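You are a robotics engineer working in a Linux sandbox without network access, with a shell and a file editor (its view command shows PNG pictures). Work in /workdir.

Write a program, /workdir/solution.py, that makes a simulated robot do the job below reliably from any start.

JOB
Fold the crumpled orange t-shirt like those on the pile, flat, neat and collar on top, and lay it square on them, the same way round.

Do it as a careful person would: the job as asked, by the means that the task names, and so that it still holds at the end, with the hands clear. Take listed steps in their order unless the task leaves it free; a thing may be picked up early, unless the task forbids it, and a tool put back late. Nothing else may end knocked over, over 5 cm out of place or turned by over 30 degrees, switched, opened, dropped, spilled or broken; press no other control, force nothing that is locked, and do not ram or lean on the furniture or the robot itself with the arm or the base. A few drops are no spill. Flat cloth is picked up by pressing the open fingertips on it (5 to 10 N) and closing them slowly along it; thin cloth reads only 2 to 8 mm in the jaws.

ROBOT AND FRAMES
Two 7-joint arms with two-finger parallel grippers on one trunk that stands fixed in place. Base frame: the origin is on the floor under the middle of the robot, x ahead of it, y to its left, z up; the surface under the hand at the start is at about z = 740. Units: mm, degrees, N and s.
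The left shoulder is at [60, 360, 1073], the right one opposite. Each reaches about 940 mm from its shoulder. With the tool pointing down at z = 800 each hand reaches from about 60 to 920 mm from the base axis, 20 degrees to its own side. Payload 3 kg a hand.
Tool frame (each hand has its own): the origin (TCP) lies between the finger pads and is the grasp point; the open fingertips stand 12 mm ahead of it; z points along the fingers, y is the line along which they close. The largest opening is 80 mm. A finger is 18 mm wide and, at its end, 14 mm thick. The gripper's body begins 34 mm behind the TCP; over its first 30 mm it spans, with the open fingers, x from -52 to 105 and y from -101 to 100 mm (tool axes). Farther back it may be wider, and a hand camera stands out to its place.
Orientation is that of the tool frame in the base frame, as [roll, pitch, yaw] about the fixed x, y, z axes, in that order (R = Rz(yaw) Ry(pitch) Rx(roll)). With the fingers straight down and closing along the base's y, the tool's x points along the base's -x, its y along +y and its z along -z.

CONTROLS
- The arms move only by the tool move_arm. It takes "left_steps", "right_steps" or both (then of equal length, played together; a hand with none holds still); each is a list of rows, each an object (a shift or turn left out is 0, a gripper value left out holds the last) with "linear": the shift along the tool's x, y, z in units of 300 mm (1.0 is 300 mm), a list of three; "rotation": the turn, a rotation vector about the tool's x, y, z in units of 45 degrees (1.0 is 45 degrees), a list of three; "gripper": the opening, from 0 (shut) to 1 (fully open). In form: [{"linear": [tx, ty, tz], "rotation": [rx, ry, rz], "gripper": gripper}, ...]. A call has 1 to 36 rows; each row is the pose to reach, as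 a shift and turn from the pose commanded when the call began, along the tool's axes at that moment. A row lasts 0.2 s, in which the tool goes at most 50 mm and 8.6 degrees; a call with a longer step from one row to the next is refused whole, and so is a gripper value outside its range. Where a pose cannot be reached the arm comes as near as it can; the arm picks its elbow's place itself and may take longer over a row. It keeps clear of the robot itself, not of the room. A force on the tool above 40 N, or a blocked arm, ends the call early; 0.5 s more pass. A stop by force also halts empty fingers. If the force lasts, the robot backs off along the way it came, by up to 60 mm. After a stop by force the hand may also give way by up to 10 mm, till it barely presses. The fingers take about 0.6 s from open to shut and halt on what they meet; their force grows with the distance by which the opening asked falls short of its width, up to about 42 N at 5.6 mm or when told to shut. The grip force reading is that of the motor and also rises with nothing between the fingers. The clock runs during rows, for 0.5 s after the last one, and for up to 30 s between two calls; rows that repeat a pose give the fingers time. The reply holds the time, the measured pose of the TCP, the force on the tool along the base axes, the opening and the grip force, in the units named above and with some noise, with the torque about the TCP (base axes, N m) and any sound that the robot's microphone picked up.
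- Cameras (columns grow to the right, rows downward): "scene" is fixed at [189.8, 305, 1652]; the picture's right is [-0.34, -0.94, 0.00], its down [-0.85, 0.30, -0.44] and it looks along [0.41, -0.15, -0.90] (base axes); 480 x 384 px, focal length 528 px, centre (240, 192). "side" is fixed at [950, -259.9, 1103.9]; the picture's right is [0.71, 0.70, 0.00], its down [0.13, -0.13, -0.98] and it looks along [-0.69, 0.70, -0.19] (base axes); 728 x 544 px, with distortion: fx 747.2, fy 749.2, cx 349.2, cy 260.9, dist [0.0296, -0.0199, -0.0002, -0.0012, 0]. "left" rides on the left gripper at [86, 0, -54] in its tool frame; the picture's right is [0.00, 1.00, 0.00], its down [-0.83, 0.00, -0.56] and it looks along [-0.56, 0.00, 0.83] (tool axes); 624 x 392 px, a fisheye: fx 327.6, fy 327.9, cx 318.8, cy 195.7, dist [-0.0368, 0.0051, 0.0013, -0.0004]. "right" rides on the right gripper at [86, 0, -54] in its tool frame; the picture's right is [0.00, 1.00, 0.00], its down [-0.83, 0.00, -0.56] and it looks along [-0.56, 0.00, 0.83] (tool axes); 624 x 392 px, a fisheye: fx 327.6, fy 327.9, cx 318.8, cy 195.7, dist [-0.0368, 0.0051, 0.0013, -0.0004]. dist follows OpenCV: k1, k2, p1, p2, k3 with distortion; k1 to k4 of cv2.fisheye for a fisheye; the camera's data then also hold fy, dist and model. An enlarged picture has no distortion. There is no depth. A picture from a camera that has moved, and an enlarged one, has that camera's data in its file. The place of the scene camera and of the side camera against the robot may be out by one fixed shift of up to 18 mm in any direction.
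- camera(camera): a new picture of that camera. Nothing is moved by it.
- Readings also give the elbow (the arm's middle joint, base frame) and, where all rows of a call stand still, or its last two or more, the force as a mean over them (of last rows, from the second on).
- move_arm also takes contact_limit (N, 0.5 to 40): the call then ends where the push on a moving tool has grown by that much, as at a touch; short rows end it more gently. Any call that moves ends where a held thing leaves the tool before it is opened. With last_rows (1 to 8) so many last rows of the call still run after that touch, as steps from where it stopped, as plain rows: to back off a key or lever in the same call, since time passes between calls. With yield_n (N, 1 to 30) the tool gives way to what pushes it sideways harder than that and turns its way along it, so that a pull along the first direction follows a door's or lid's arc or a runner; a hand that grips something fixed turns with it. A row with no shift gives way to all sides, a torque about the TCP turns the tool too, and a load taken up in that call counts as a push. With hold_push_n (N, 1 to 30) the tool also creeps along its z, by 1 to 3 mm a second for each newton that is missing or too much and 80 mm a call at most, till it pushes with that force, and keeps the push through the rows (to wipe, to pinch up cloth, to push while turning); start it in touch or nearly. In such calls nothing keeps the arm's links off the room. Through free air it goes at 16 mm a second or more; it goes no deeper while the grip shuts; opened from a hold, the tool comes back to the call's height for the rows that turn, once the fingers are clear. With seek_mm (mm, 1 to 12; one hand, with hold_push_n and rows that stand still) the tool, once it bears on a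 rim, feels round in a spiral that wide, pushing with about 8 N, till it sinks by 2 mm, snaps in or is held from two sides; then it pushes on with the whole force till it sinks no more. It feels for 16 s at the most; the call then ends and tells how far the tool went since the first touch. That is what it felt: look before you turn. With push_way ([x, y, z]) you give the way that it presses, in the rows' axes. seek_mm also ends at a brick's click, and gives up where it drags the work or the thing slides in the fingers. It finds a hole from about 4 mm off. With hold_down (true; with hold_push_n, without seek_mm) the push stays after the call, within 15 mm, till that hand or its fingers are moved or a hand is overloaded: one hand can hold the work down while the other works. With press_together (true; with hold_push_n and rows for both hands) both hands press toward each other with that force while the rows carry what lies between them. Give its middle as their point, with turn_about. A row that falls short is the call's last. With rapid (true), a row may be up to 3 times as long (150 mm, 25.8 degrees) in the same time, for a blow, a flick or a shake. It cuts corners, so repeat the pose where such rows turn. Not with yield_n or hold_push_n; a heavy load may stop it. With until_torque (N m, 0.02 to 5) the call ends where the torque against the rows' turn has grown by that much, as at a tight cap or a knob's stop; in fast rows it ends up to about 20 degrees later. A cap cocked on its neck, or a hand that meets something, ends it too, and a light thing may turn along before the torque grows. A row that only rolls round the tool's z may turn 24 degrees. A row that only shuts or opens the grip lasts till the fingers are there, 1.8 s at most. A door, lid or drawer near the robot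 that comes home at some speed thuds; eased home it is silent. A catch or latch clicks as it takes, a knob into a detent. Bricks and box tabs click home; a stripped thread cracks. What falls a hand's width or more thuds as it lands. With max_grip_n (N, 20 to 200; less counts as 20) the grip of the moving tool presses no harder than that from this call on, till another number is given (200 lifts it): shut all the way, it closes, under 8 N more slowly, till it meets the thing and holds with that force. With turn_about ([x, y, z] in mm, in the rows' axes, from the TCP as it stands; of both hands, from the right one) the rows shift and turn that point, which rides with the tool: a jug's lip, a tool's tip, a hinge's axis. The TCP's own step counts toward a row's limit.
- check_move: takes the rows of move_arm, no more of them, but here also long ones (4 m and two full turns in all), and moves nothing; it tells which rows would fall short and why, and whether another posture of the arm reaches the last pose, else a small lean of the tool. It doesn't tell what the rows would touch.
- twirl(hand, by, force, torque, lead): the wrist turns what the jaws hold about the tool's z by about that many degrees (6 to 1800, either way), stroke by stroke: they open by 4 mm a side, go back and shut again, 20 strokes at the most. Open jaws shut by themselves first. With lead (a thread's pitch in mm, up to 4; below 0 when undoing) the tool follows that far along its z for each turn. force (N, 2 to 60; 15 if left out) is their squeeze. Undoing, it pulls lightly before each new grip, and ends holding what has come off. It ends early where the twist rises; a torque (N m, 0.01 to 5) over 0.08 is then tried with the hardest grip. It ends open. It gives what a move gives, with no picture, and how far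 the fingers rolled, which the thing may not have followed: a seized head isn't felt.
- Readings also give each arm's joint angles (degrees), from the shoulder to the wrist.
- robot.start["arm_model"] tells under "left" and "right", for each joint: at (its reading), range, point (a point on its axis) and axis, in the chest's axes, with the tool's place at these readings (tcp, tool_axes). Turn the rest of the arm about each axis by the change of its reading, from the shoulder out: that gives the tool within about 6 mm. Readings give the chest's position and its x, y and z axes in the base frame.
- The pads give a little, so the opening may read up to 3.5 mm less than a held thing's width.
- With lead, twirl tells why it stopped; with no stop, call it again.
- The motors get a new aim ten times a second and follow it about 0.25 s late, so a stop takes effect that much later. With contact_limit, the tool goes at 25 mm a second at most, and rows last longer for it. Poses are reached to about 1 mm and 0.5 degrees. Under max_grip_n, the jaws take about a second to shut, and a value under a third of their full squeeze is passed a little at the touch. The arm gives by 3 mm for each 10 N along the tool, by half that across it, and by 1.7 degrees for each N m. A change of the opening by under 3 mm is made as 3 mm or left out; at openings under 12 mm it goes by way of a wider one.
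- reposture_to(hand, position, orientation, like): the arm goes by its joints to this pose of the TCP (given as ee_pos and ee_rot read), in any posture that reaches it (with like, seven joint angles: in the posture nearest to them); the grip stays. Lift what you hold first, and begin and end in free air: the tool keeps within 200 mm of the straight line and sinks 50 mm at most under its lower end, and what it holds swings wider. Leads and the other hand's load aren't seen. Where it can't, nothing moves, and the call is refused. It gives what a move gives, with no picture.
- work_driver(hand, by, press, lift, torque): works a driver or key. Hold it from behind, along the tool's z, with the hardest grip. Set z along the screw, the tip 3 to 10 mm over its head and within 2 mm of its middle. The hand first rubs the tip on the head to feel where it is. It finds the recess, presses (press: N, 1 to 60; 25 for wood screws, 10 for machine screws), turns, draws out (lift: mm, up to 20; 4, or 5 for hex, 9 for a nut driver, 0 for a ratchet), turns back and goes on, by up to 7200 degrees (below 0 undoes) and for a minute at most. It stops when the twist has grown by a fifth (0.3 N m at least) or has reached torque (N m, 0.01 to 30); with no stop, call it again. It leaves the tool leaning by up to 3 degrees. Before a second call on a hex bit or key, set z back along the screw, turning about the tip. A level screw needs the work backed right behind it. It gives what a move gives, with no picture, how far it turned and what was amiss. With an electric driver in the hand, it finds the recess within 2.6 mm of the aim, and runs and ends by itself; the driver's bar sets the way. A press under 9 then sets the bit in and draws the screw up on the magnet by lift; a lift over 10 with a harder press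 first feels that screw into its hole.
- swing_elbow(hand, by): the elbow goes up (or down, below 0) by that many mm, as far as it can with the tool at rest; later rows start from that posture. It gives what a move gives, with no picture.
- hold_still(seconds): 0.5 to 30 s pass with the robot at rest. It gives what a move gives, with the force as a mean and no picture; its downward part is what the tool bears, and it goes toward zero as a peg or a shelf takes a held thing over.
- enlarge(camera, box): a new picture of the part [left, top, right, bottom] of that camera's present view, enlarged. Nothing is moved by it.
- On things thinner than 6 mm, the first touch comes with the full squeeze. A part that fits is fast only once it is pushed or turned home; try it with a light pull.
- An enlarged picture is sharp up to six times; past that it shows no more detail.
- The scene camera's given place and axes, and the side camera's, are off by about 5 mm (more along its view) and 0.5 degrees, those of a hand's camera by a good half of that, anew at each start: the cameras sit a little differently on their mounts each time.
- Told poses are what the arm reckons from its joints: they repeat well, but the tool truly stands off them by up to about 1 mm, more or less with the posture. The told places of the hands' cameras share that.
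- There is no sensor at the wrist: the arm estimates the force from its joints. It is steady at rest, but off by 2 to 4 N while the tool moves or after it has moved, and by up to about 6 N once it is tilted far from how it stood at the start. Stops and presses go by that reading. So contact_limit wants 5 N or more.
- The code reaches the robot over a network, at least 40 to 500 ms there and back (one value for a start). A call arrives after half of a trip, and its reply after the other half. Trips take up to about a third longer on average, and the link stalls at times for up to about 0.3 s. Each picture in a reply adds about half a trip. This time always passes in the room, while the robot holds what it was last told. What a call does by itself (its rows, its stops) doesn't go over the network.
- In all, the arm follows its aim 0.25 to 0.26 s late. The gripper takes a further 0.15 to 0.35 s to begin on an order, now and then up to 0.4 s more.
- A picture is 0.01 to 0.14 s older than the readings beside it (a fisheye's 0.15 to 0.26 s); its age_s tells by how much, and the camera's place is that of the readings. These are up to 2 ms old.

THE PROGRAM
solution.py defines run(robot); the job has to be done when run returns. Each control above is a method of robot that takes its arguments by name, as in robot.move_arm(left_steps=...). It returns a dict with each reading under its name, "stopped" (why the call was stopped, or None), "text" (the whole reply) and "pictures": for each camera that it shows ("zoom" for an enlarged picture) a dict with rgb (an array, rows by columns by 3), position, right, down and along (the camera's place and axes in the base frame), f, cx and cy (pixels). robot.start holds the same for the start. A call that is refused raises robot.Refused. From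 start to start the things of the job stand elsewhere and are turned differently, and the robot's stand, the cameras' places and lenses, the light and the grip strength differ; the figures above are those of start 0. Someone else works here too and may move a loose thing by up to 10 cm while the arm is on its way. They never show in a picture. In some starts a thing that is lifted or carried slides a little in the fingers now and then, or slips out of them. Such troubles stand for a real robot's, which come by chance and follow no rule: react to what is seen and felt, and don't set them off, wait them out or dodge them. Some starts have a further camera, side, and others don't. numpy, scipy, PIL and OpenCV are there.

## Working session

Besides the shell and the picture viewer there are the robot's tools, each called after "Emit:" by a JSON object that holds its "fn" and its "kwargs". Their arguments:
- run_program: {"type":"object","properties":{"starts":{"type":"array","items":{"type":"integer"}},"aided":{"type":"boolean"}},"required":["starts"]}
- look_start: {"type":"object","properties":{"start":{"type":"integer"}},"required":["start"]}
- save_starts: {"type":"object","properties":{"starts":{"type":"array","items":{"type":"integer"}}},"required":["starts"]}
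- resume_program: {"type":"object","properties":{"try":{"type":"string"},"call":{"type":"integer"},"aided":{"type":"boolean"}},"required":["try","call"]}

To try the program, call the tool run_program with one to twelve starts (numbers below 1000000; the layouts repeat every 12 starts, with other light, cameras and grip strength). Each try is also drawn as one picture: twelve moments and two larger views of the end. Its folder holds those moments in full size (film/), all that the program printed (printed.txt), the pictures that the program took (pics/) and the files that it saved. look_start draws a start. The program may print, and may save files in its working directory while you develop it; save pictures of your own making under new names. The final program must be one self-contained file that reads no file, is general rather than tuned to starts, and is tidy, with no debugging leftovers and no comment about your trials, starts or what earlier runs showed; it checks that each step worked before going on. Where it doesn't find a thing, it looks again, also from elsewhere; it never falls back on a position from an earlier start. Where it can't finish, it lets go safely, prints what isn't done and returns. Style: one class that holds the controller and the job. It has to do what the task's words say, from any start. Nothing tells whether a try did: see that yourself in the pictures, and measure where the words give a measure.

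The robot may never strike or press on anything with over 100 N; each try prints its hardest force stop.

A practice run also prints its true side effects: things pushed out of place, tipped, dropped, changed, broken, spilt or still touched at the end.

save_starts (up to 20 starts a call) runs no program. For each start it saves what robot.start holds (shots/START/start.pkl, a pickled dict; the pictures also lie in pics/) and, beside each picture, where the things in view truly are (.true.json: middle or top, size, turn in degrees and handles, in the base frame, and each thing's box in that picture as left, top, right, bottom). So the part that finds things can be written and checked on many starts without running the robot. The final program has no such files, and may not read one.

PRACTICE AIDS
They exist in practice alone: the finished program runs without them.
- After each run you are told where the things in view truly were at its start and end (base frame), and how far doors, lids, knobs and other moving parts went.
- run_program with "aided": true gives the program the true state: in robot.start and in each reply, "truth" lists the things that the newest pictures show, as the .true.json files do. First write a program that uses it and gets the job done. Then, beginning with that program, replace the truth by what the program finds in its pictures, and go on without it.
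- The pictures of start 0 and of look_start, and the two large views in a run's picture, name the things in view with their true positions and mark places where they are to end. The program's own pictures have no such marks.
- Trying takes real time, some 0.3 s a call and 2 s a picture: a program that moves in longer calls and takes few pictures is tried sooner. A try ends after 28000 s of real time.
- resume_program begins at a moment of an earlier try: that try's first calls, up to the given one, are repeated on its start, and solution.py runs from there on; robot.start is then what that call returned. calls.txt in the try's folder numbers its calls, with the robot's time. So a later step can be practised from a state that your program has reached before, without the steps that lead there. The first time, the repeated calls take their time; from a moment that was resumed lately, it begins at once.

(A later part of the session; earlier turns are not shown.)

View /workdir/tmp/c.png

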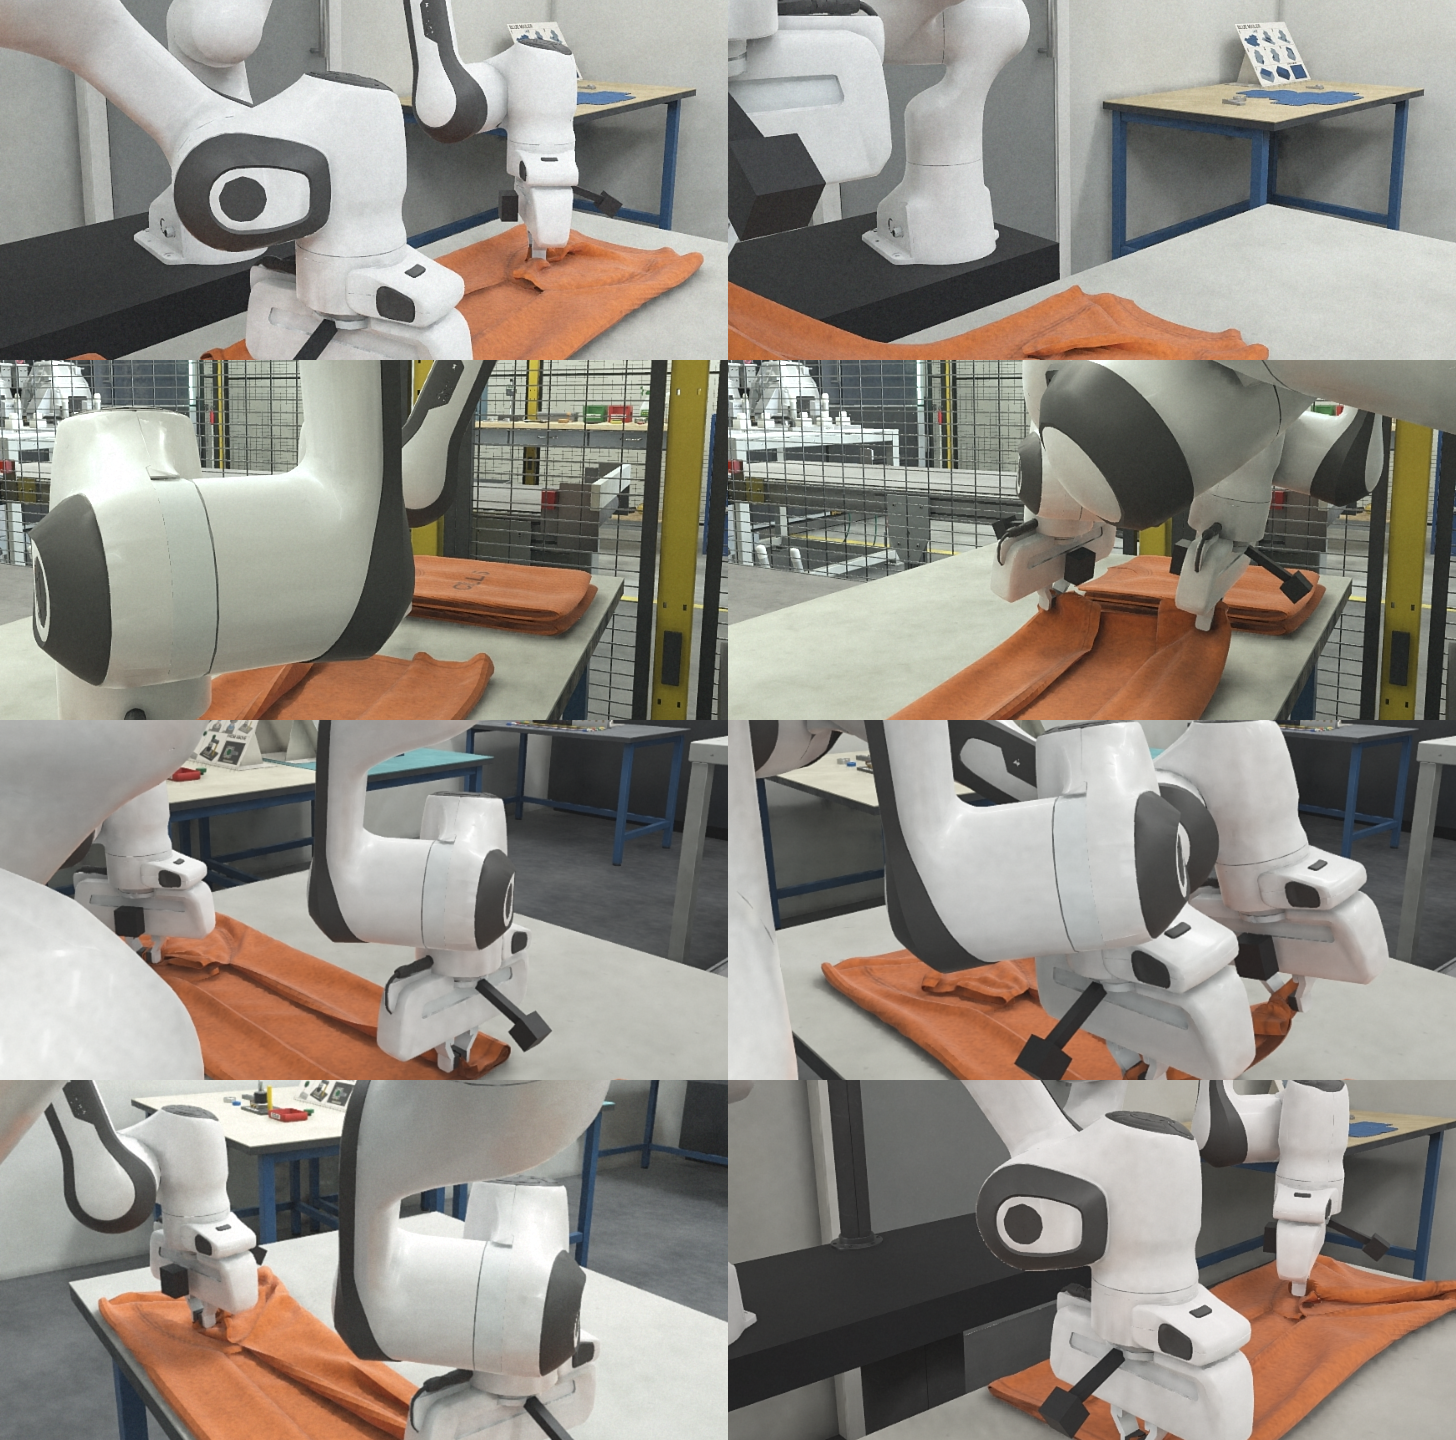

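```bash
cd /workdir && wc -l main.py && cat main.py | sed -n 1,520p
```

```text
1171 main.py
"""Fold a crumpled orange t-shirt and lay it on the pile of folded ones."""
import re

import cv2
import numpy as np
from scipy.spatial.transform import Rotation

HANDS = ("left", "right")

# The robot (mm, degrees).
SHOULDER = {"left": np.array([60.0, 360.0, 1073.0]), "right": np.array([60.0, -360.0, 1073.0])}
UPPER_ARM, FOREARM, WRIST_OFFSET, TOOL_LENGTH = 327.0, 393.0, 88.0, 207.6
WRIST_RANGE = (270.0, 708.0)
YAW_RANGE = {"left": np.array([-200.0, 110.0]), "right": np.array([-110.0, 200.0])}
FACING = {"left": -90.0, "right": 90.0}
FINGERTIP, HIGHEST = 12.0, 780.0
FINGERS_DOWN = Rotation.from_matrix(np.diag([-1.0, 1.0, -1.0]))
TABLE_Z = 740.0

# The map of the table.
CELL = 2.0
MAP_X, MAP_Y = np.meshgrid(np.arange(1200.0, 150.0, -CELL), np.arange(1050.0, -1050.0, -CELL), indexing="ij")

# The shirt.
HALF_WIDTH, LENGTH, SLEEVE = 240.0, 670.0, 125.0
COLLAR = [(-34, 140), (-17, 92), (0, 76), (-12, 55), (-20, 20), (-20, -20), (-12, -55), (0, -76), (-17, -92), (-34, -140)]
FLANK = [(-34, -140), (-60, -212), (-172, -368), (-292, -292), (-278, -243), (-400, -243)]
SLEEVE_TIP = 360.0

# The folds.
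PINCH, WIDE_PINCH = 44.0, 54.0
WIDTH_AT_CHEST, WIDTH_AT_HEM = 278.0, 268.0
HEM_BITE, PACKET_BITE, INSET = 40.0, 63.0, 30.0

# The pile, measured from its middle toward the collar.
PILE_HEIGHT, HANGING = 39.0, 75.0
LANDING, PRINT_AT, PRINT_TO_GRIP = 40.0, 18.0, 128.0
MOST_EXTENT = {"collar": 206.0, "fold": 203.0, "left": 165.0, "right": 165.0}

MOST_FLIPS, MOST_SETBACKS, MOST_SECONDS = 8, 8, 1500.0


class Setback(Exception):
    """A step did not work."""


def unit(degrees):
    return np.array([np.cos(np.radians(degrees)), np.sin(np.radians(degrees))])


def heading(vector):
    return np.degrees(np.arctan2(vector[1], vector[0]))


def nearest_turn(angle, to, period=360.0):
    return to + (angle - to + period / 2) % period - period / 2


def middling(values):
    values = values[np.isfinite(values)]
    return np.median(values) if len(values) else np.nan


def place(xy, height, yaw, lean=(0.0, 0.0)):
    """A hand pose: fingertips `height` over the table at xy, turned by yaw, leaning by degrees along x and y."""
    return np.array([xy[0], xy[1], TABLE_Z + FINGERTIP + height, yaw, lean[0], lean[1]], float)


def raised(pose, up):
    return pose + [0, 0, up, 0, 0, 0]


def cells(points):
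    points = np.asarray(points, float)
    return np.round(np.stack([MAP_Y[0, 0] - points[..., 1], MAP_X[0, 0] - points[..., 0]], -1) / CELL).astype(np.int32)


def sample(grid, points):
    at = cells(points)
    return grid[np.clip(at[..., 1], 0, grid.shape[0] - 1), np.clip(at[..., 0], 0, grid.shape[1] - 1)]


def points_of(mask):
    return np.stack([MAP_X[mask], MAP_Y[mask]], -1)


def area_of(mask):
    return np.count_nonzero(mask) * CELL ** 2


def outline_of(mask):
    contours = cv2.findContours(mask.astype(np.uint8), cv2.RETR_EXTERNAL, cv2.CHAIN_APPROX_NONE)[0]
    column, row = max(contours, key=cv2.contourArea)[:, 0].T
    return np.stack([MAP_X[row, column], MAP_Y[row, column]], -1)


def dotted(corners, step):
    corners = np.asarray(corners, float)
    way = np.concatenate([[0], np.cumsum(np.linalg.norm(np.diff(corners, axis=0), axis=1))])
    return np.column_stack([np.interp(np.arange(0, way[-1], step), way, column) for column in corners.T])


def disc(radius):
    size = 2 * int(round(radius / CELL)) + 1
    return cv2.getStructuringElement(cv2.MORPH_ELLIPSE, (size, size))


def blobs(mask, least_area=8000.0):
    """The connected parts of a mask with their holes filled, largest first."""
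    mask = cv2.morphologyEx(mask.astype(np.uint8), cv2.MORPH_OPEN, disc(2))
    contours = cv2.findContours(mask, cv2.RETR_EXTERNAL, cv2.CHAIN_APPROX_NONE)[0]
    return [cv2.drawContours(np.zeros_like(mask), [c], 0, 1, -1) > 0
            for c in sorted(contours, key=cv2.contourArea, reverse=True) if cv2.contourArea(c) * CELL ** 2 > least_area]


class Frame:
    """Coordinates on the table: s along a heading (hem to collar), w to the left of it."""

    def __init__(self, origin, angle):
        self.origin, self.angle = np.asarray(origin, float), angle
        self.axes = np.array([unit(angle), unit(angle + 90)])

    def at(self, s, w):
        return self.origin + np.stack(np.broadcast_arrays(s, w), -1) @ self.axes

    def of(self, points):
        return ((np.asarray(points) - self.origin) @ self.axes.T).T

    def of_map(self):
        return self.of(np.dstack([MAP_X.T, MAP_Y.T]))


class ShirtFolder:
    def __init__(self, robot):
        self.robot = robot
        self.state = robot.start
        self.aim = {hand: self.measured(hand, 0.0) for hand in HANDS}
        self.holding, self.hold_failed = set(), False
        self.face_down, self.flips, self.smoothed, self.on_pile = False, 0, False, False
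        self.pile = self.pile_home = None
        self.right_edge = -np.inf

    def note(self, *what):
        pass

    # ---------------------------------------------------------------- motion

    def measured(self, hand, yaw_near):
        turn = Rotation.from_euler("xyz", self.state[hand + "_ee_rot"], degrees=True)
        fingers = turn.apply([0, 0, 1])
        lean = np.degrees(np.arccos(np.clip(-fingers[2], -1, 1))) * unit(heading(fingers))
        yaw = (self.attitude(0.0, lean).inv() * turn).as_rotvec(degrees=True)[2]
        return np.array([*self.state[hand + "_ee_pos"], nearest_turn(-yaw, yaw_near), *lean])

    @staticmethod
    def attitude(yaw, lean):
        tilt = Rotation.from_rotvec([lean[1], -lean[0], 0.0], degrees=True)
        return tilt * Rotation.from_euler("z", yaw, degrees=True) * FINGERS_DOWN

    def wrist_miss(self, hand, position, leans):
        """For each lean, how far the wrist is out of its range, or so near that the elbow backs out past the table's end."""
        size = np.radians(np.linalg.norm(leans, axis=1))
        fingers = np.column_stack([np.radians(leans) * np.sinc(size / np.pi)[:, None], -np.cos(size)])
        flange = position - SHOULDER[hand] - TOOL_LENGTH * fingers
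        across = flange - np.sum(flange * fingers, axis=1, keepdims=True) * fingers
        x, y, z = (flange - WRIST_OFFSET * across / np.linalg.norm(across, axis=1, keepdims=True)).T
        reach = np.sqrt(x ** 2 + y ** 2 + z ** 2)
        due = np.clip(reach, *WRIST_RANGE)
        rise = np.arcsin(z / reach) + np.arccos((UPPER_ARM ** 2 + due ** 2 - FOREARM ** 2) / (2 * UPPER_ARM * due))
        elbow_y = SHOULDER[hand][1] + UPPER_ARM * np.cos(rise) * y / np.hypot(x, y)
        return np.abs(reach - due) + np.maximum(self.right_edge - 55 - elbow_y, 0)

    def reaching(self, hand, pose):
        """The pose with the least extra lean that brings the wrist into its range, and by how much it still misses."""
        azimuth = heading(pose[:3] - SHOULDER[hand])
        extra = np.arange(-50.0, 90.0, 0.25)
        leans = pose[4:] + extra[:, None] * unit(azimuth)
        miss = self.wrist_miss(hand, pose[:3], leans)
        best = np.argmin(miss + 0.2 * np.abs(extra))
        return np.array([*pose[:3], np.clip(pose[3], *(azimuth + YAW_RANGE[hand])), *leans[best]]), miss[best]

    def seated(self, hand, pose, most_turn=60):
        """The pose brought into reach by turning it and leaning it about its closing line, or None."""
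        turn, extra = (grid.ravel() for grid in np.meshgrid(np.arange(-most_turn, most_turn + 1, 3), np.arange(-36, 37)))
        across = unit(pose[3] + turn).T
        leans = np.linalg.norm(pose[4:]) * unit(heading(pose[4:]) + turn).T + extra[:, None] * across
        lean = np.sum(leans * across, axis=1)
        aside = np.abs(extra * (across @ unit(heading(pose[:3] - SHOULDER[hand]) + 90)))
        # Past these leans the camera or the gripper's body meets the table.
        possible = (self.wrist_miss(hand, pose[:3], leans) < 0.5) & (-36 <= lean) & (lean <= 22)
        best = np.argmin(np.where(possible, np.abs(turn) + 0.5 * np.abs(extra) + 4 * np.maximum(aside - 5, 0), np.inf))
        return np.array([*pose[:3], pose[3] + turn[best], *leans[best]]) if possible.any() else None

    def farthest_x(self, hand, y, height):
        return next((x for x in np.arange(1000.0, 400.0, -10.0) if self.reaching(hand, place((x, y), height, 0))[1] < 0.5), 400.0)

    def move(self, ways, speed=48.0, ease=1, opening=None, **options):
        """Take the hands through their lists of poses, in step with each other."""
        ways = {hand: np.vstack([self.aim[hand], way]) for hand, way in ways.items()}
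        legs = len(next(iter(ways.values()))) - 1

        def along(hand, times):
            way = ways[hand]
            poses = np.column_stack([np.interp(times, np.arange(legs + 1), column) for column in way.T])
            return np.array([self.reaching(hand, pose)[0] for pose in poses])

        fine = np.linspace(0, legs, 16 * legs + 1)
        cost = np.full(len(fine) - 1, 1e-3)
        for hand in ways:
            step = np.diff(along(hand, fine), axis=0)
            cost = np.maximum.reduce([cost, np.linalg.norm(step[:, :3], axis=1) / speed, np.linalg.norm(step[:, 3:], axis=1) / 7.5])
        total = np.concatenate([[0], np.cumsum(cost)])
        if ease > 1:
            marks = np.linspace(0, total[-1], int(np.ceil(total[-1])) + 1)
            marks = np.convolve(np.pad(marks, ease - 1, mode="edge"), np.ones(ease) / ease, "valid")[1:]
        else:
            marks = np.concatenate([np.linspace(a, b, int(np.ceil(b - a)) + 1)[1:] for a, b in zip(total[:-1:16], total[16::16])])
        return self.play({hand: along(hand, np.interp(marks, total, fine)) for hand in ways}, opening, **options)

    def play(self, rows, opening=None, jolts=0, **options):
        """Run the rows; so many times, they go on after a passing jolt or a halt near the other arm."""
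        rows = {hand: np.vstack([self.aim[hand], poses]) for hand, poses in rows.items()}
        steps = [np.diff(poses, axis=0) for poses in rows.values()]
        parts = np.max([np.maximum(np.linalg.norm(d[:, :3], axis=1) / 49.5, np.linalg.norm(d[:, 3:], axis=1) / 8.2) for d in steps], axis=0)
        times = np.concatenate([i + np.arange(1, n + 1) / n for i, n in enumerate(np.floor(parts).astype(int) + 1)])
        rows = {hand: np.column_stack([np.interp(times, np.arange(len(poses)), c) for c in poses.T]) for hand, poses in rows.items()}
        openings = np.broadcast_to(opening, len(parts))[np.ceil(times).astype(int) - 1]
        first = 0
        while first < len(times):
            going = "right" in rows and np.linalg.norm(rows["right"][-1, :3] - self.aim["right"][:3]) > 105
            last = first + (3 if going and not self.tuck_elbow() else 36)
            steps = {hand + "_steps": [self.row(hand, *row) for row in zip(poses[first:last], openings[first:])] for hand, poses in rows.items()}
            self.state = self.robot.move_arm(**steps, **options)
            short = False
            for hand, poses in rows.items():
                goal = poses[first:last][-1]
                here = self.measured(hand, (goal[3] + self.aim[hand][3]) / 2)
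                miss = np.linalg.norm(here[:3] - goal[:3])
                astray = miss > 7 or np.linalg.norm(here[3:] - goal[3:]) > 3 or "hand out of reach" in self.state["text"]
                self.aim[hand] = here if astray or self.state["stopped"] else goal
                short |= miss > 15
            self.note("move")
            empty = {hand for hand in self.holding if self.state[hand + "_opening"] < 0.8}
            if empty:
                self.holding -= empty
                raise Setback("the shirt slipped from the %s hand" % " and the ".join(empty))
            jolt = re.search(r"row (\d+).*(passed its limit|(meet|near) the other arm)", self.state["text"])
            if jolt and jolts and max(np.linalg.norm(self.state[hand + "_contact_force"]) for hand in rows) < 14:
                rest = min(first + int(jolt[1]), len(times)) - 1
                return self.play({hand: poses[rest:] for hand, poses in rows.items()}, openings[rest:], jolts - 1, **options)
            if short or self.state["stopped"]:
                return False
            first = last
        return True

    def tuck_elbow(self):
        """Raise the right elbow if it has dodged out to the side, where it could meet the room; tells whether it is up."""
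        def out():
            flange = self.aim["right"][:2] - TOOL_LENGTH * np.radians(self.aim["right"][4:])
            shoulder = SHOULDER["right"][:2]
            return (self.state["right_elbow"][:2] - shoulder) @ unit(heading(flange - shoulder) - 90) > 45
        if out():
            self.state = self.robot.swing_elbow(hand="right", by=300)
            self.note("swing")
            self.note("move")
        return not out()

    def row(self, hand, pose, opening):
        start = self.aim[hand]
        back = self.attitude(start[3], start[4:]).inv()
        row = {"linear": (back.apply(pose[:3] - start[:3]) / 300).tolist(),
               "rotation": ((back * self.attitude(pose[3], pose[4:])).as_rotvec(degrees=True) / 45).tolist()}
        if opening is not None:
            row["gripper"] = float(opening) / 80
        return row

    def shifted(self, hand, xy=(0.0, 0.0), up=0.0):
        return self.aim[hand] + [xy[0], xy[1], up, 0, 0, 0]

    def carry(self, ways, speed=48.0, ease=1):
        if not self.move(ways, speed, ease, jolts=2):
            raise Setback("an arm could not follow its way")

    @staticmethod
    def aside(hand, pose):
        """The pose from which a hand slips in under the other arm; elsewhere, the pose itself."""
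        other = SHOULDER[hand][:2] * [1, -1]
        return pose - [0, np.sign(other[1]) * 1.5 * max(400 - np.linalg.norm(pose[:2] - other), 0), 0, 0, 0, 0]

    def rise(self, hands, height):
        low = [hand for hand in hands if self.aim[hand][2] < TABLE_Z + height]
        if low:
            self.move({hand: [self.shifted(hand, up=TABLE_Z + height - self.aim[hand][2])] for hand in low})

    def travel(self, poses, opening):
        """Take empty hands through free air to their poses, and leave their elbows upright."""
        self.rise(poses, 70)
        self.move({hand: [self.aside(hand, self.aim[hand]), self.aside(hand, pose), pose] for hand, pose in poses.items()}, ease=2, opening=opening)
        for hand, pose in poses.items():
            self.aim[hand] = self.measured(hand, self.aim[hand][3])
            self.untwist(hand, self.reaching(hand, pose)[0])

    def untwist(self, hand, pose):
        if abs(self.twist(hand)) > 25 or np.linalg.norm(self.aim[hand] - pose) > 12:
            side, azimuth = (1 if hand == "right" else -1), heading(pose[:3] - SHOULDER[hand])
            self.reposture(hand, pose, [side * azimuth, 20, 0, 100, 0, 60, side * (azimuth - pose[3])])

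    def twist(self, hand):
        return self.state[hand + "_joint angles"][2]

    def twist_right_arm(self, twist):
        """Twist the upper arm, with the hand at rest."""
        change = twist - self.twist("right")
        self.reposture("right", self.aim["right"], np.add(self.state["right_joint angles"], [-change, 0, change, 0, 0, 0, 0]).tolist())

    def reposture(self, hand, pose, like):
        orientation = self.attitude(pose[3], pose[4:]).as_euler("xyz", degrees=True)
        try:
            self.state = self.robot.reposture_to(hand=hand, position=pose[:3].tolist(), orientation=orientation.tolist(), like=like)
        except self.robot.Refused as no:
            self.note("refused", str(no))
            return
        self.aim[hand] = self.measured(hand, pose[3])
        self.note("move")

    def press(self, poses, opening, thickness, force, scooping):
        """Set the open fingertips on the cloth that lies at these poses, with about that force."""
        poses = {hand: self.seated(hand, pose) for hand, pose in poses.items()}
        if any(pose is None for pose in poses.values()):
            raise Setback("the shirt lies out of reach")
        self.travel({hand: raised(pose, thickness + 60) for hand, pose in poses.items()}, opening)
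        for hand, pose in poses.items():
            self.check_in_place(hand, pose)
            if scooping:
                pose[:2] = self.over_corner(hand, opening)
        self.carry({hand: [raised(pose, thickness)] for hand, pose in poses.items()}, 30)
        free = set(poses)
        for _ in range(4):
            arrived = self.move({hand: [raised(poses[hand], 0.4)] for hand in free}, speed=2.5, contact_limit=8)
            free = {hand for hand in free if not arrived and hand not in (self.state["stopped"] or "")}
            if not free:
                break
        else:
            raise Setback("a hand could not get down to the shirt")
        rows = {hand: self.shifted(hand, up=self.state[hand + "_ee_pos"][2] - 0.3 * force - self.aim[hand][2]) for hand in poses}
        for hand in poses if scooping else ():
            # While the inner finger bears on the cloth, the outer one dips to just above the table.
            tips = Rotation.from_euler("xyz", self.state[hand + "_ee_rot"], degrees=True).apply(
                [[x, y * (opening / 2 + 14), FINGERTIP] for x in (-9, 9) for y in (-1, 1)])
            gap = self.state[hand + "_ee_pos"][2] + tips[tips[:, :2] @ self.closing(hand) < 0, 2].min() - TABLE_Z
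            dip = np.clip((gap - 1.7) / (opening + 14), -0.03, 0.18)
            self.note("dip", hand, gap)
            rows[hand] += [0, 0, 0.3 * force * (gap < 0.8) - dip * opening / 2, 0, *np.degrees(dip) * self.closing(hand)]
        self.play({hand: [row] for hand, row in rows.items()})

    def closing(self, hand):
        """The way along the hand's closing line that leads into the shirt."""
        line = unit(self.aim[hand][3] + 90)
        return line * np.sign(line @ (self.middle - self.aim[hand][:2]))

    def pinch(self, grips, opening=PINCH, thickness=12.0, force=9.0, least=1.0, sweep=0.0):
        """Gather the cloth between the fingers; a hand that catches too little tries again farther in."""
        for _ in range(3):
            self.press(grips, opening, thickness, force, sweep > 0)
            if sweep:
                shifts = sweep * (opening / 2 - 4) * np.array([0, 0.1, 0.3, 0.5, 0.7, 0.9, 1])
                self.play({hand: [self.shifted(hand, shift * self.closing(hand)) for shift in shifts] for hand in grips},
                          opening * np.array([0.85, 0.7, 0.55, 0.4, 0.28, 0, 0]), jolts=1)
            else:
                self.play({hand: [self.aim[hand]] for hand in grips}, opening / 2)
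            self.play({hand: [self.aim[hand]] for hand in grips}, 0.0, jolts=2)
            self.holding |= {hand for hand in grips if self.state[hand + "_opening"] >= least}
            grips = {hand: pose + [*14 * unit(heading(self.middle - pose[:2])), 0, 0, 0, 0]
                     for hand, pose in grips.items() if hand not in self.holding}
            if not grips:
                return
            self.move({hand: [self.shifted(hand, up=4)] for hand in grips})
            self.let_go(grips)
        raise Setback("a hand could not catch the cloth")

    def let_go(self, hands, sweep=(0.0, 0.0), opening=40.0):
        """Open the hands, sweep the gathered cloth flat and rise."""
        self.holding -= set(hands)
        self.hold_failed &= "right" in self.holding
        self.play({hand: [self.aim[hand]] for hand in hands}, opening)
        ways = {}
        for hand in hands:
            # The sweep ends where the hand would have to lean its body into the cloth.
            for part in np.linspace(sweep, (0, 0), 9):
                if np.linalg.norm(self.reaching(hand, self.shifted(hand, part))[0][4:] - self.aim[hand][4:]) < 9:
                    break
            ways[hand] = [self.shifted(hand, part), self.shifted(hand, 1.3 * part, 80)]
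        self.move(ways, speed=25)

    # ---------------------------------------------------------------- seeing

    @staticmethod
    def seen_at(picture, *grid):
        """The colours that a hand's picture shows at a grid of x, y and z, and how well it shows each."""
        rays = np.dstack(np.broadcast_arrays(*grid)).astype(np.float32) - np.float32(picture["position"])
        x, y, z = (rays @ np.float32(picture[axis]) for axis in ("right", "down", "along"))
        radius = np.hypot(x, y) + 1e-6
        angle = np.arctan2(radius, z)
        scale = angle * np.polyval(np.float32([*picture["dist"][::-1], 1]), angle ** 2) / radius
        column = np.float32(picture["f"] * scale * x + picture["cx"] - 0.5)
        row = np.float32(picture["fy"] * scale * y + picture["cy"] - 0.5)
        rows, columns = picture["rgb"].shape[:2]
        seen = (column > 1) & (column < columns - 2) & (row > 1) & (row < rows - 2) & (angle < 1.05)
        # The open fingers hide the sides of the picture's lower part.
        seen &= (y < 0.27 * z) | ((np.abs(x) < 0.32 * z) & (y < 0.55 * z))
        steepness = rays[..., 2] ** 2 / np.sum(rays ** 2, axis=2)
        return cv2.remap(picture["rgb"], column, row, cv2.INTER_LINEAR).astype(np.float32), seen * (steepness ** 6 + 1e-6)

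    def look(self, spots, height=6.0):
        """Look down with the hands' cameras at their spots (x, y); the result is a colour map of the table."""
        self.travel({hand: place((x - 60, y), 540, 0, (-15, 0)) for hand, (x, y) in spots.items()}, 80)
        colour = self.glance(spots, height)
        self.cloth = self.orange(colour)
        return colour

    def glance(self, hands, height):
        self.pictures = [self.robot.camera(camera=hand)["pictures"][hand] for hand in hands]
        return self.merged(height)

    def merged(self, height):
        views = [self.seen_at(picture, MAP_X, MAP_Y, TABLE_Z + height) for picture in self.pictures]
        weight = sum(good for _, good in views)
        return sum(colour * good[..., None] for colour, good in views) / np.maximum(weight, 1e-9)[..., None]

    @staticmethod
    def orange(colour):
        return (colour[..., 0] - colour[..., 1]) / (colour.sum(axis=2) + 20) > 0.11

    def orange_share(self, hand, spot, radius, height, expected=False):
        """The share of the patch around a spot where the hand's camera sees cloth other than as expected."""
        colour = self.glance([hand], height)
        patch = (np.hypot(MAP_X - spot[0], MAP_Y - spot[1]) < radius) & colour.any(axis=2)
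        share = np.count_nonzero(patch & (self.orange(colour) != expected)) / max(np.count_nonzero(patch), 1)
        self.note("share", hand, 100 * share, int(patch.sum()))
        return share

    def check_in_place(self, hand, pose):
        if self.orange_share(hand, pose, 50, pose[2] - TABLE_Z - FINGERTIP + 6, self.cloth) > 0.35:
            raise Setback("the shirt is no longer where it was seen")

    def over_corner(self, hand, opening):
        """By the close view just taken, where the hand has the cloth's corner duly between its fingers."""
        frame = Frame(self.aim[hand][:2], heading(-self.closing(hand)))
        side = -np.sign(frame.of(self.middle)[1])
        cloth = self.orange(self.merged(7.0)) & (np.hypot(*frame.of_map()) < 60)
        w = np.clip(np.nan_to_num(middling(self.edge(cloth, frame, [-30, -25, -20], side)) - side * INSET), -10, 10)
        s = np.clip(np.nan_to_num(middling(self.end(cloth, frame, w + np.array([-9, 0, 9]), 1)) - (opening / 2 - 7)), -12, 12)
        self.note("bite", hand, s, w)
        return frame.at(s, w)

    def survey(self):
        """Find the table and the pile, from several places if need be."""
        middle = np.mean([self.aim[hand][1] for hand in HANDS])
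        for x, y in ((510, middle), (620, middle + 50), (450, middle - 100), (450, middle + 200)):
            colour = self.look({"left": (x, y + 150), "right": (x, y - 350)}, 0.0)
            if self.find_pile():
                return self.find_table(colour)
        raise Setback("the pile is not in view")

    def find_table(self, colour):
        cloth = np.any(blobs(self.orange(colour), 40000), axis=0).astype(np.uint8)
        grey = cv2.blur(colour.min(axis=2), (3, 3))
        bright = np.percentile(grey[(cv2.dilate(cloth, disc(60)) > cv2.dilate(cloth, disc(30)))], 60)
        top = (grey > 0.66 * bright) | (cv2.dilate(cloth, disc(12)) > 0)
        top = blobs(cv2.morphologyEx(top.astype(np.uint8), cv2.MORPH_OPEN, disc(10)))[0]
        self.near_edge = np.median(np.where(top, MAP_X, np.inf).min(axis=0)[top.any(axis=0)])
        front = top.any(axis=1) & (MAP_X[:, 0] < self.near_edge + 350)
        self.left_edge = np.median(np.where(top, MAP_Y, -np.inf).max(axis=1)[front])
        self.right_edge = np.median(np.where(top, MAP_Y, np.inf).min(axis=1)[front])
        self.note("table", self.near_edge, self.left_edge, self.right_edge)

    def find_pile(self):
        """Take the pile's place from the last look; tells whether it was seen whole."""
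        found = []
        for mask in blobs(self.orange(self.merged(35.0)), 60000):
            frame, (length, width) = self.rectangle(mask, 0.0)
            if 320 < length < 440 and 250 < width < 340 and area_of(mask) > 0.8 * length * width and abs(frame.angle) < 45:
                found.append((frame, (length, width), mask))
        if found:
            self.pile, self.pile_size, mask = min(found, key=lambda pile: pile[0].origin[1])
            self.pile_mask = cv2.dilate(mask.astype(np.uint8), disc(14)) > 0
            self.note("pile", self.pile.origin, self.pile.angle, np.array(self.pile_size))
        return bool(found)

    @staticmethod
    def rectangle(mask, angle_near):
        centre, (a, b), angle = cv2.minAreaRect(np.float32(outline_of(mask)))
        return Frame(centre, nearest_turn(angle if a > b else angle + 90, angle_near, 180.0)), (max(a, b), min(a, b))

    def shirt_in(self, colour):
        found = blobs(self.orange(colour) & ~self.pile_mask & (MAP_Y > self.right_edge))
        if not found:
            raise Setback("the shirt is not in view")
        self.note("map", colour, found[0])
        self.middle = points_of(found[0]).mean(axis=0)
        return found[0]

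    def look_at_work(self, shift=(0.0, 0.0)):
        x, y = self.work + shift
        colour = self.look({"left": (x + 80, y + 500), "right": (x + 40, y)})
        self.find_pile()
        mask = self.shirt_in(colour)
        self.face_down &= self.print_frame(colour, mask) is None
        return mask

    def look_at_pile(self, height):
        self.rise(HANDS, 240)
        return self.look({"left": (self.work[0] + 10, 380), "right": self.pile.origin + [30, 0]}, height)

    @staticmethod
    def print_frame(colour, mask):
        """The frame of the print on the chest, or None: a band of marks that are both darker and paler than the cloth."""
        def dip(grid, blur, radius):
            grid = cv2.GaussianBlur(grid, (0, 0), blur)
            return 1 - grid / np.maximum(cv2.morphologyEx(grid, cv2.MORPH_CLOSE, disc(radius)), 0.01)
```

```bash
cd /workdir && cat tmp/dev.py && cat tmp/mock.py
```

```text
import time as _time
class _Count:
    def __init__(self, robot): self._r = robot; self.n = 0; self.shirt = None; self.pile = {}
    def __getattr__(self, k):
        v = getattr(self._r, k)
        if k in ("move_arm", "camera", "enlarge", "hold_still", "check_move", "reposture_to", "swing_elbow"):
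            def f(**kw):
                self.n += 1
                r = v(**kw)
                if k == "camera":
                    t = r.get("truth")
                    for x in (t.get("things") if isinstance(t, dict) else t) or []:
                        if x["name"] == "orange t-shirt": self.shirt = x
                        else: self.pile[x["centre"][2] > 760] = (x["centre"][:2], x["yaw"])
                if k != "camera":
                    with open("full.txt", "a") as f: print(f"--- #{self.n} {k}", {a: (len(b) if a.endswith("steps") else b) for a, b in kw.items()}, "\n" + r["text"], file=f)
                return r
            return f
        return v

class Dev(ShirtFolder):
    t0 = _time.time(); k = 0; sn = {}
    def note(self, tag, *what):
        r = self.state
        np.set_printoptions(precision=1, suppress=True, legacy="1.25")
        with open("log.txt", "a") as f:
            if tag == "move":
                tail = [t for t in r["text"].split("chest axes")[1].split("\n")[1:] if t and "so far" not in t and "as much as was asked" not in t]
                tail += [t.replace("out of reach, approached as far as the arm can", "SHORT") for t in r["text"].split("\n") if "out of reach" in t]
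                print(f"  #{self.robot.n} t={r['time']} ({_time.time()-self.t0:.0f})", *[f"{s[0]}{np.round(r[s+'_ee_pos'],0).astype(int).tolist()} F{np.round(r[s+'_contact_force']).astype(int).tolist()} o{r[s+'_opening']} j{np.round(r[s+'_joint angles'])[[2,3,5,6]].astype(int).tolist()}".replace(", ", ",") for s in HANDS], *(["!!", tail] if tail else []), file=f)
            elif tag == "snap":
                c = "side" if "side" in self.robot.start["pictures"] else "scene"; Dev.sn[Dev.k] = Dev.sn.get(Dev.k, 0) + 1
                cv2.imwrite(f"snap{Dev.k:02d}_{Dev.sn[Dev.k]}.png", self.robot.camera(camera=c)["pictures"][c]["rgb"][:, :, ::-1])
            elif tag == "hands":
                Dev.sn[-Dev.k] = Dev.sn.get(-Dev.k, 0) + 1; cv2.imwrite(f"hands{Dev.k:02d}_{Dev.sn[-Dev.k]}.png", np.hstack([self.robot.camera(camera=h)["pictures"][h]["rgb"][:, :, ::-1] for h in HANDS]))
            elif tag == "map":
                Dev.k += 1
                cv2.imwrite(f"map{Dev.k:02d}.png", np.dstack([what[0][:, :, ::-1], 254 + what[1]]).astype(np.uint8))
                x = self.robot.shirt
                print(f"map {Dev.k} after call {self.robot.n}", *([x["top_z"], "own", np.int32(x["own_corners"]).tolist(), "neck", x["neck"], "cor", np.int32(x["corners"]).tolist(), self.robot.pile] if x else []), file=f)
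            elif tag == "end":
                for pose in (place(self.pile.at(0, 330), 110, -90, (0, -30)),):
                    self.travel({"right": raised(pose, 200)}, 80); self.move({"right": [pose]})
                    cv2.imwrite("end_side.png", self.robot.camera(camera="right")["pictures"]["right"]["rgb"][:, :, ::-1])
                    self.move({"right": [raised(pose, 200)]})
            else:
                print(tag, *[round(w, 1) if isinstance(w, float) else w for w in what], file=f)

def which_start(robot):
    p = np.array(robot.start["pictures"]["scene"]["position"])
    k = min(KEYS, key=lambda k: np.linalg.norm(p - KEYS[k]))
    return k if np.linalg.norm(p - KEYS[k]) < 0.3 else None

def run(robot):
    v = VARIANTS.get(which_start(robot), {}) if "scene" in robot.start["pictures"] else {}
    globals().update(v)
    f = Dev(_Count(robot)); f.note("variant", v); f.run()

KEYS = {0: [189.8, 305.0, 1652.0], 1: [279.4, -148.9, 1673.0], 2: [238.5, 26.8, 1648.8], 3: [749.1, -46.3, 1616.7], 4: [425.0, -43.8, 1704.7], 5: [634.1, -5.1, 1641.8], 6: [822.7, -96.6, 1614.4], 7: [231.3, 169.4, 1648.5], 8: [797.5, 203.6, 1639.9], 9: [203.2, -99.7, 1630.9], 10: [298.8, 242.2, 1640.9], 11: [198.1, -272.2, 1630.0], 12: [277.5, 145.9, 1612.4], 13: [547.9, -122.7, 1687.2], 14: [612.8, -87.8, 1595.1], 15: [730.0, -75.6, 1569.9], 16: [323.0, -143.4, 1627.4], 17: [613.2, -101.6, 1604.0], 18: [321.0, 69.0, 1599.9], 19: [467.2, -0.5, 1659.9], 22: [223.1,176.8,1632.3], 24: [490.8,287.1,1631.5], 34: [570.1,291.5,1631.1], 36: [539.3,304.8,1586.7]}
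MOST_STEPS = 10
VARIANTS = {}
# dry run of main.py on recorded maps: python tmp/mock.py RUN start [v]
import sys, pickle, cv2, numpy as np
sys.path.insert(0, '.')
import main; from main import *
run_, st = sys.argv[1], int(sys.argv[2]); V = len(sys.argv) > 3
np.set_printoptions(precision=1, suppress=True, legacy="1.25", linewidth=200)
class Fake:
    class Refused(Exception): pass
    def __init__(s):
        s.start = pickle.load(open(f'shots/{st}/start.pkl', 'rb')); s.s = dict(s.start); s.s['text'] = ''; s.s['stopped'] = None; s.t = 0; s.s['right_elbow'] = [60, -360, 1400]
    def move_arm(s, contact_limit=None, **kw):
        s.s = dict(s.s); n = 0
        for h in HANDS:
            rows = kw.get(h + '_steps')
            if not rows: continue
            n = len(rows); assert n <= 36
            R = Rotation.from_euler('xyz', s.s[h + '_ee_rot'], degrees=True); p = np.array(s.s[h + '_ee_pos']); lp, lR = p, R
            for r in rows:
                q = p + R.apply(np.array(r['linear']) * 300); Q = R * Rotation.from_rotvec(np.array(r['rotation']) * 45, degrees=True)
                assert np.linalg.norm(q - lp) <= 50 and np.degrees((lR.inv() * Q).magnitude()) <= 8.6
                low = (q + Q.apply([(105, 0, -34), (-52, 0, -34), (25, 100, -34), (25, -100, -34), (-25, 100, -34), (-25, -100, -34)]))[:, 2].min() - 740
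                if low < 4: print('   LOW', h, q, round(low))
                lp, lR = q, Q
            s.s[h + '_ee_pos'] = q.tolist(); s.s[h + '_ee_rot'] = Q.as_euler('xyz', degrees=True).tolist()
            if 'gripper' in r: s.s[h + '_opening'] = max(r['gripper'] * 80, 6)
        s.t += n * .2 + .8; s.s['time'] = s.t
        return s.s
    def reposture_to(s, **kw): return s.s
    def hold_still(s, **kw): return s.s
    def camera(s, camera): return {'pictures': {camera: None}}
def load(k): return cv2.imread(f'runs/{run_}_start{st}/map{k:02d}.png', -1)
class M(ShirtFolder):
    k = 1
    def note(s, tag, *w):
        if tag == 'draw': s.draw = int(w[0])
        if tag == 'move':
            miss = [round(s.reaching(h, s.aim[h])[1]) for h in HANDS]
            if V or max(miss) > 0: print('  ', *[s.aim[h].round() for h in HANDS], miss, round(s.robot.t))
        elif tag not in ('map', 'snap', 'hands') and (V or tag not in ('pile', 'chest', 'hem', 'work', 'packet', 'corners', 'spots')): print(tag, *[round(x, 1) if isinstance(x, float) else x for x in w])
    def orange_share(s, *a): return 0
    def hang_straight(s, f, hang, ws): return {'left': hang+8, 'right': hang-8}
    def over_corner(s, hand, o): return s.aim[hand][:2]
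    def sleeve_pleat(s, *a): return min(ShirtFolder.sleeve_pleat(s, *a), 10)
    def lay_flaw(s, m): ShirtFolder.lay_flaw(s, m); return 0
    def strip_flaw(s, m): ShirtFolder.strip_flaw(s, m); return 0
    def let_go(s, *a): ShirtFolder.let_go(s, *a); s.k += 1
    def glance(s, hands, height):
        if s.k < 5 or (s.k == 5 and not s.holding): s.col = load(s.k)[..., 2::-1].astype(np.float32)
        else:
            m = np.roll(load(5)[..., 3] == 255, s.draw // 2, axis=1)
            m &= MAP_Y > MAP_Y[m].max() - 355
            a, b = s.pile.of_map()
            m = (m if s.k < 7 else False) | ((abs(a) < 178) & (abs(b) < 141))
            s.col = np.where(m[..., None], np.float32([200, 100, 50]), np.float32([200, 200, 200]))
            if s.k >= 7: s.col[(abs(a - (-90 if s.k == 7 else 10)) < 10) & (abs(b) < 66)] = (100, 60, 55)
        return s.col
    def merged(s, h): return s.col
m = M(Fake()); m.run(); print('work', m.work, 'time', m.robot.t)
```

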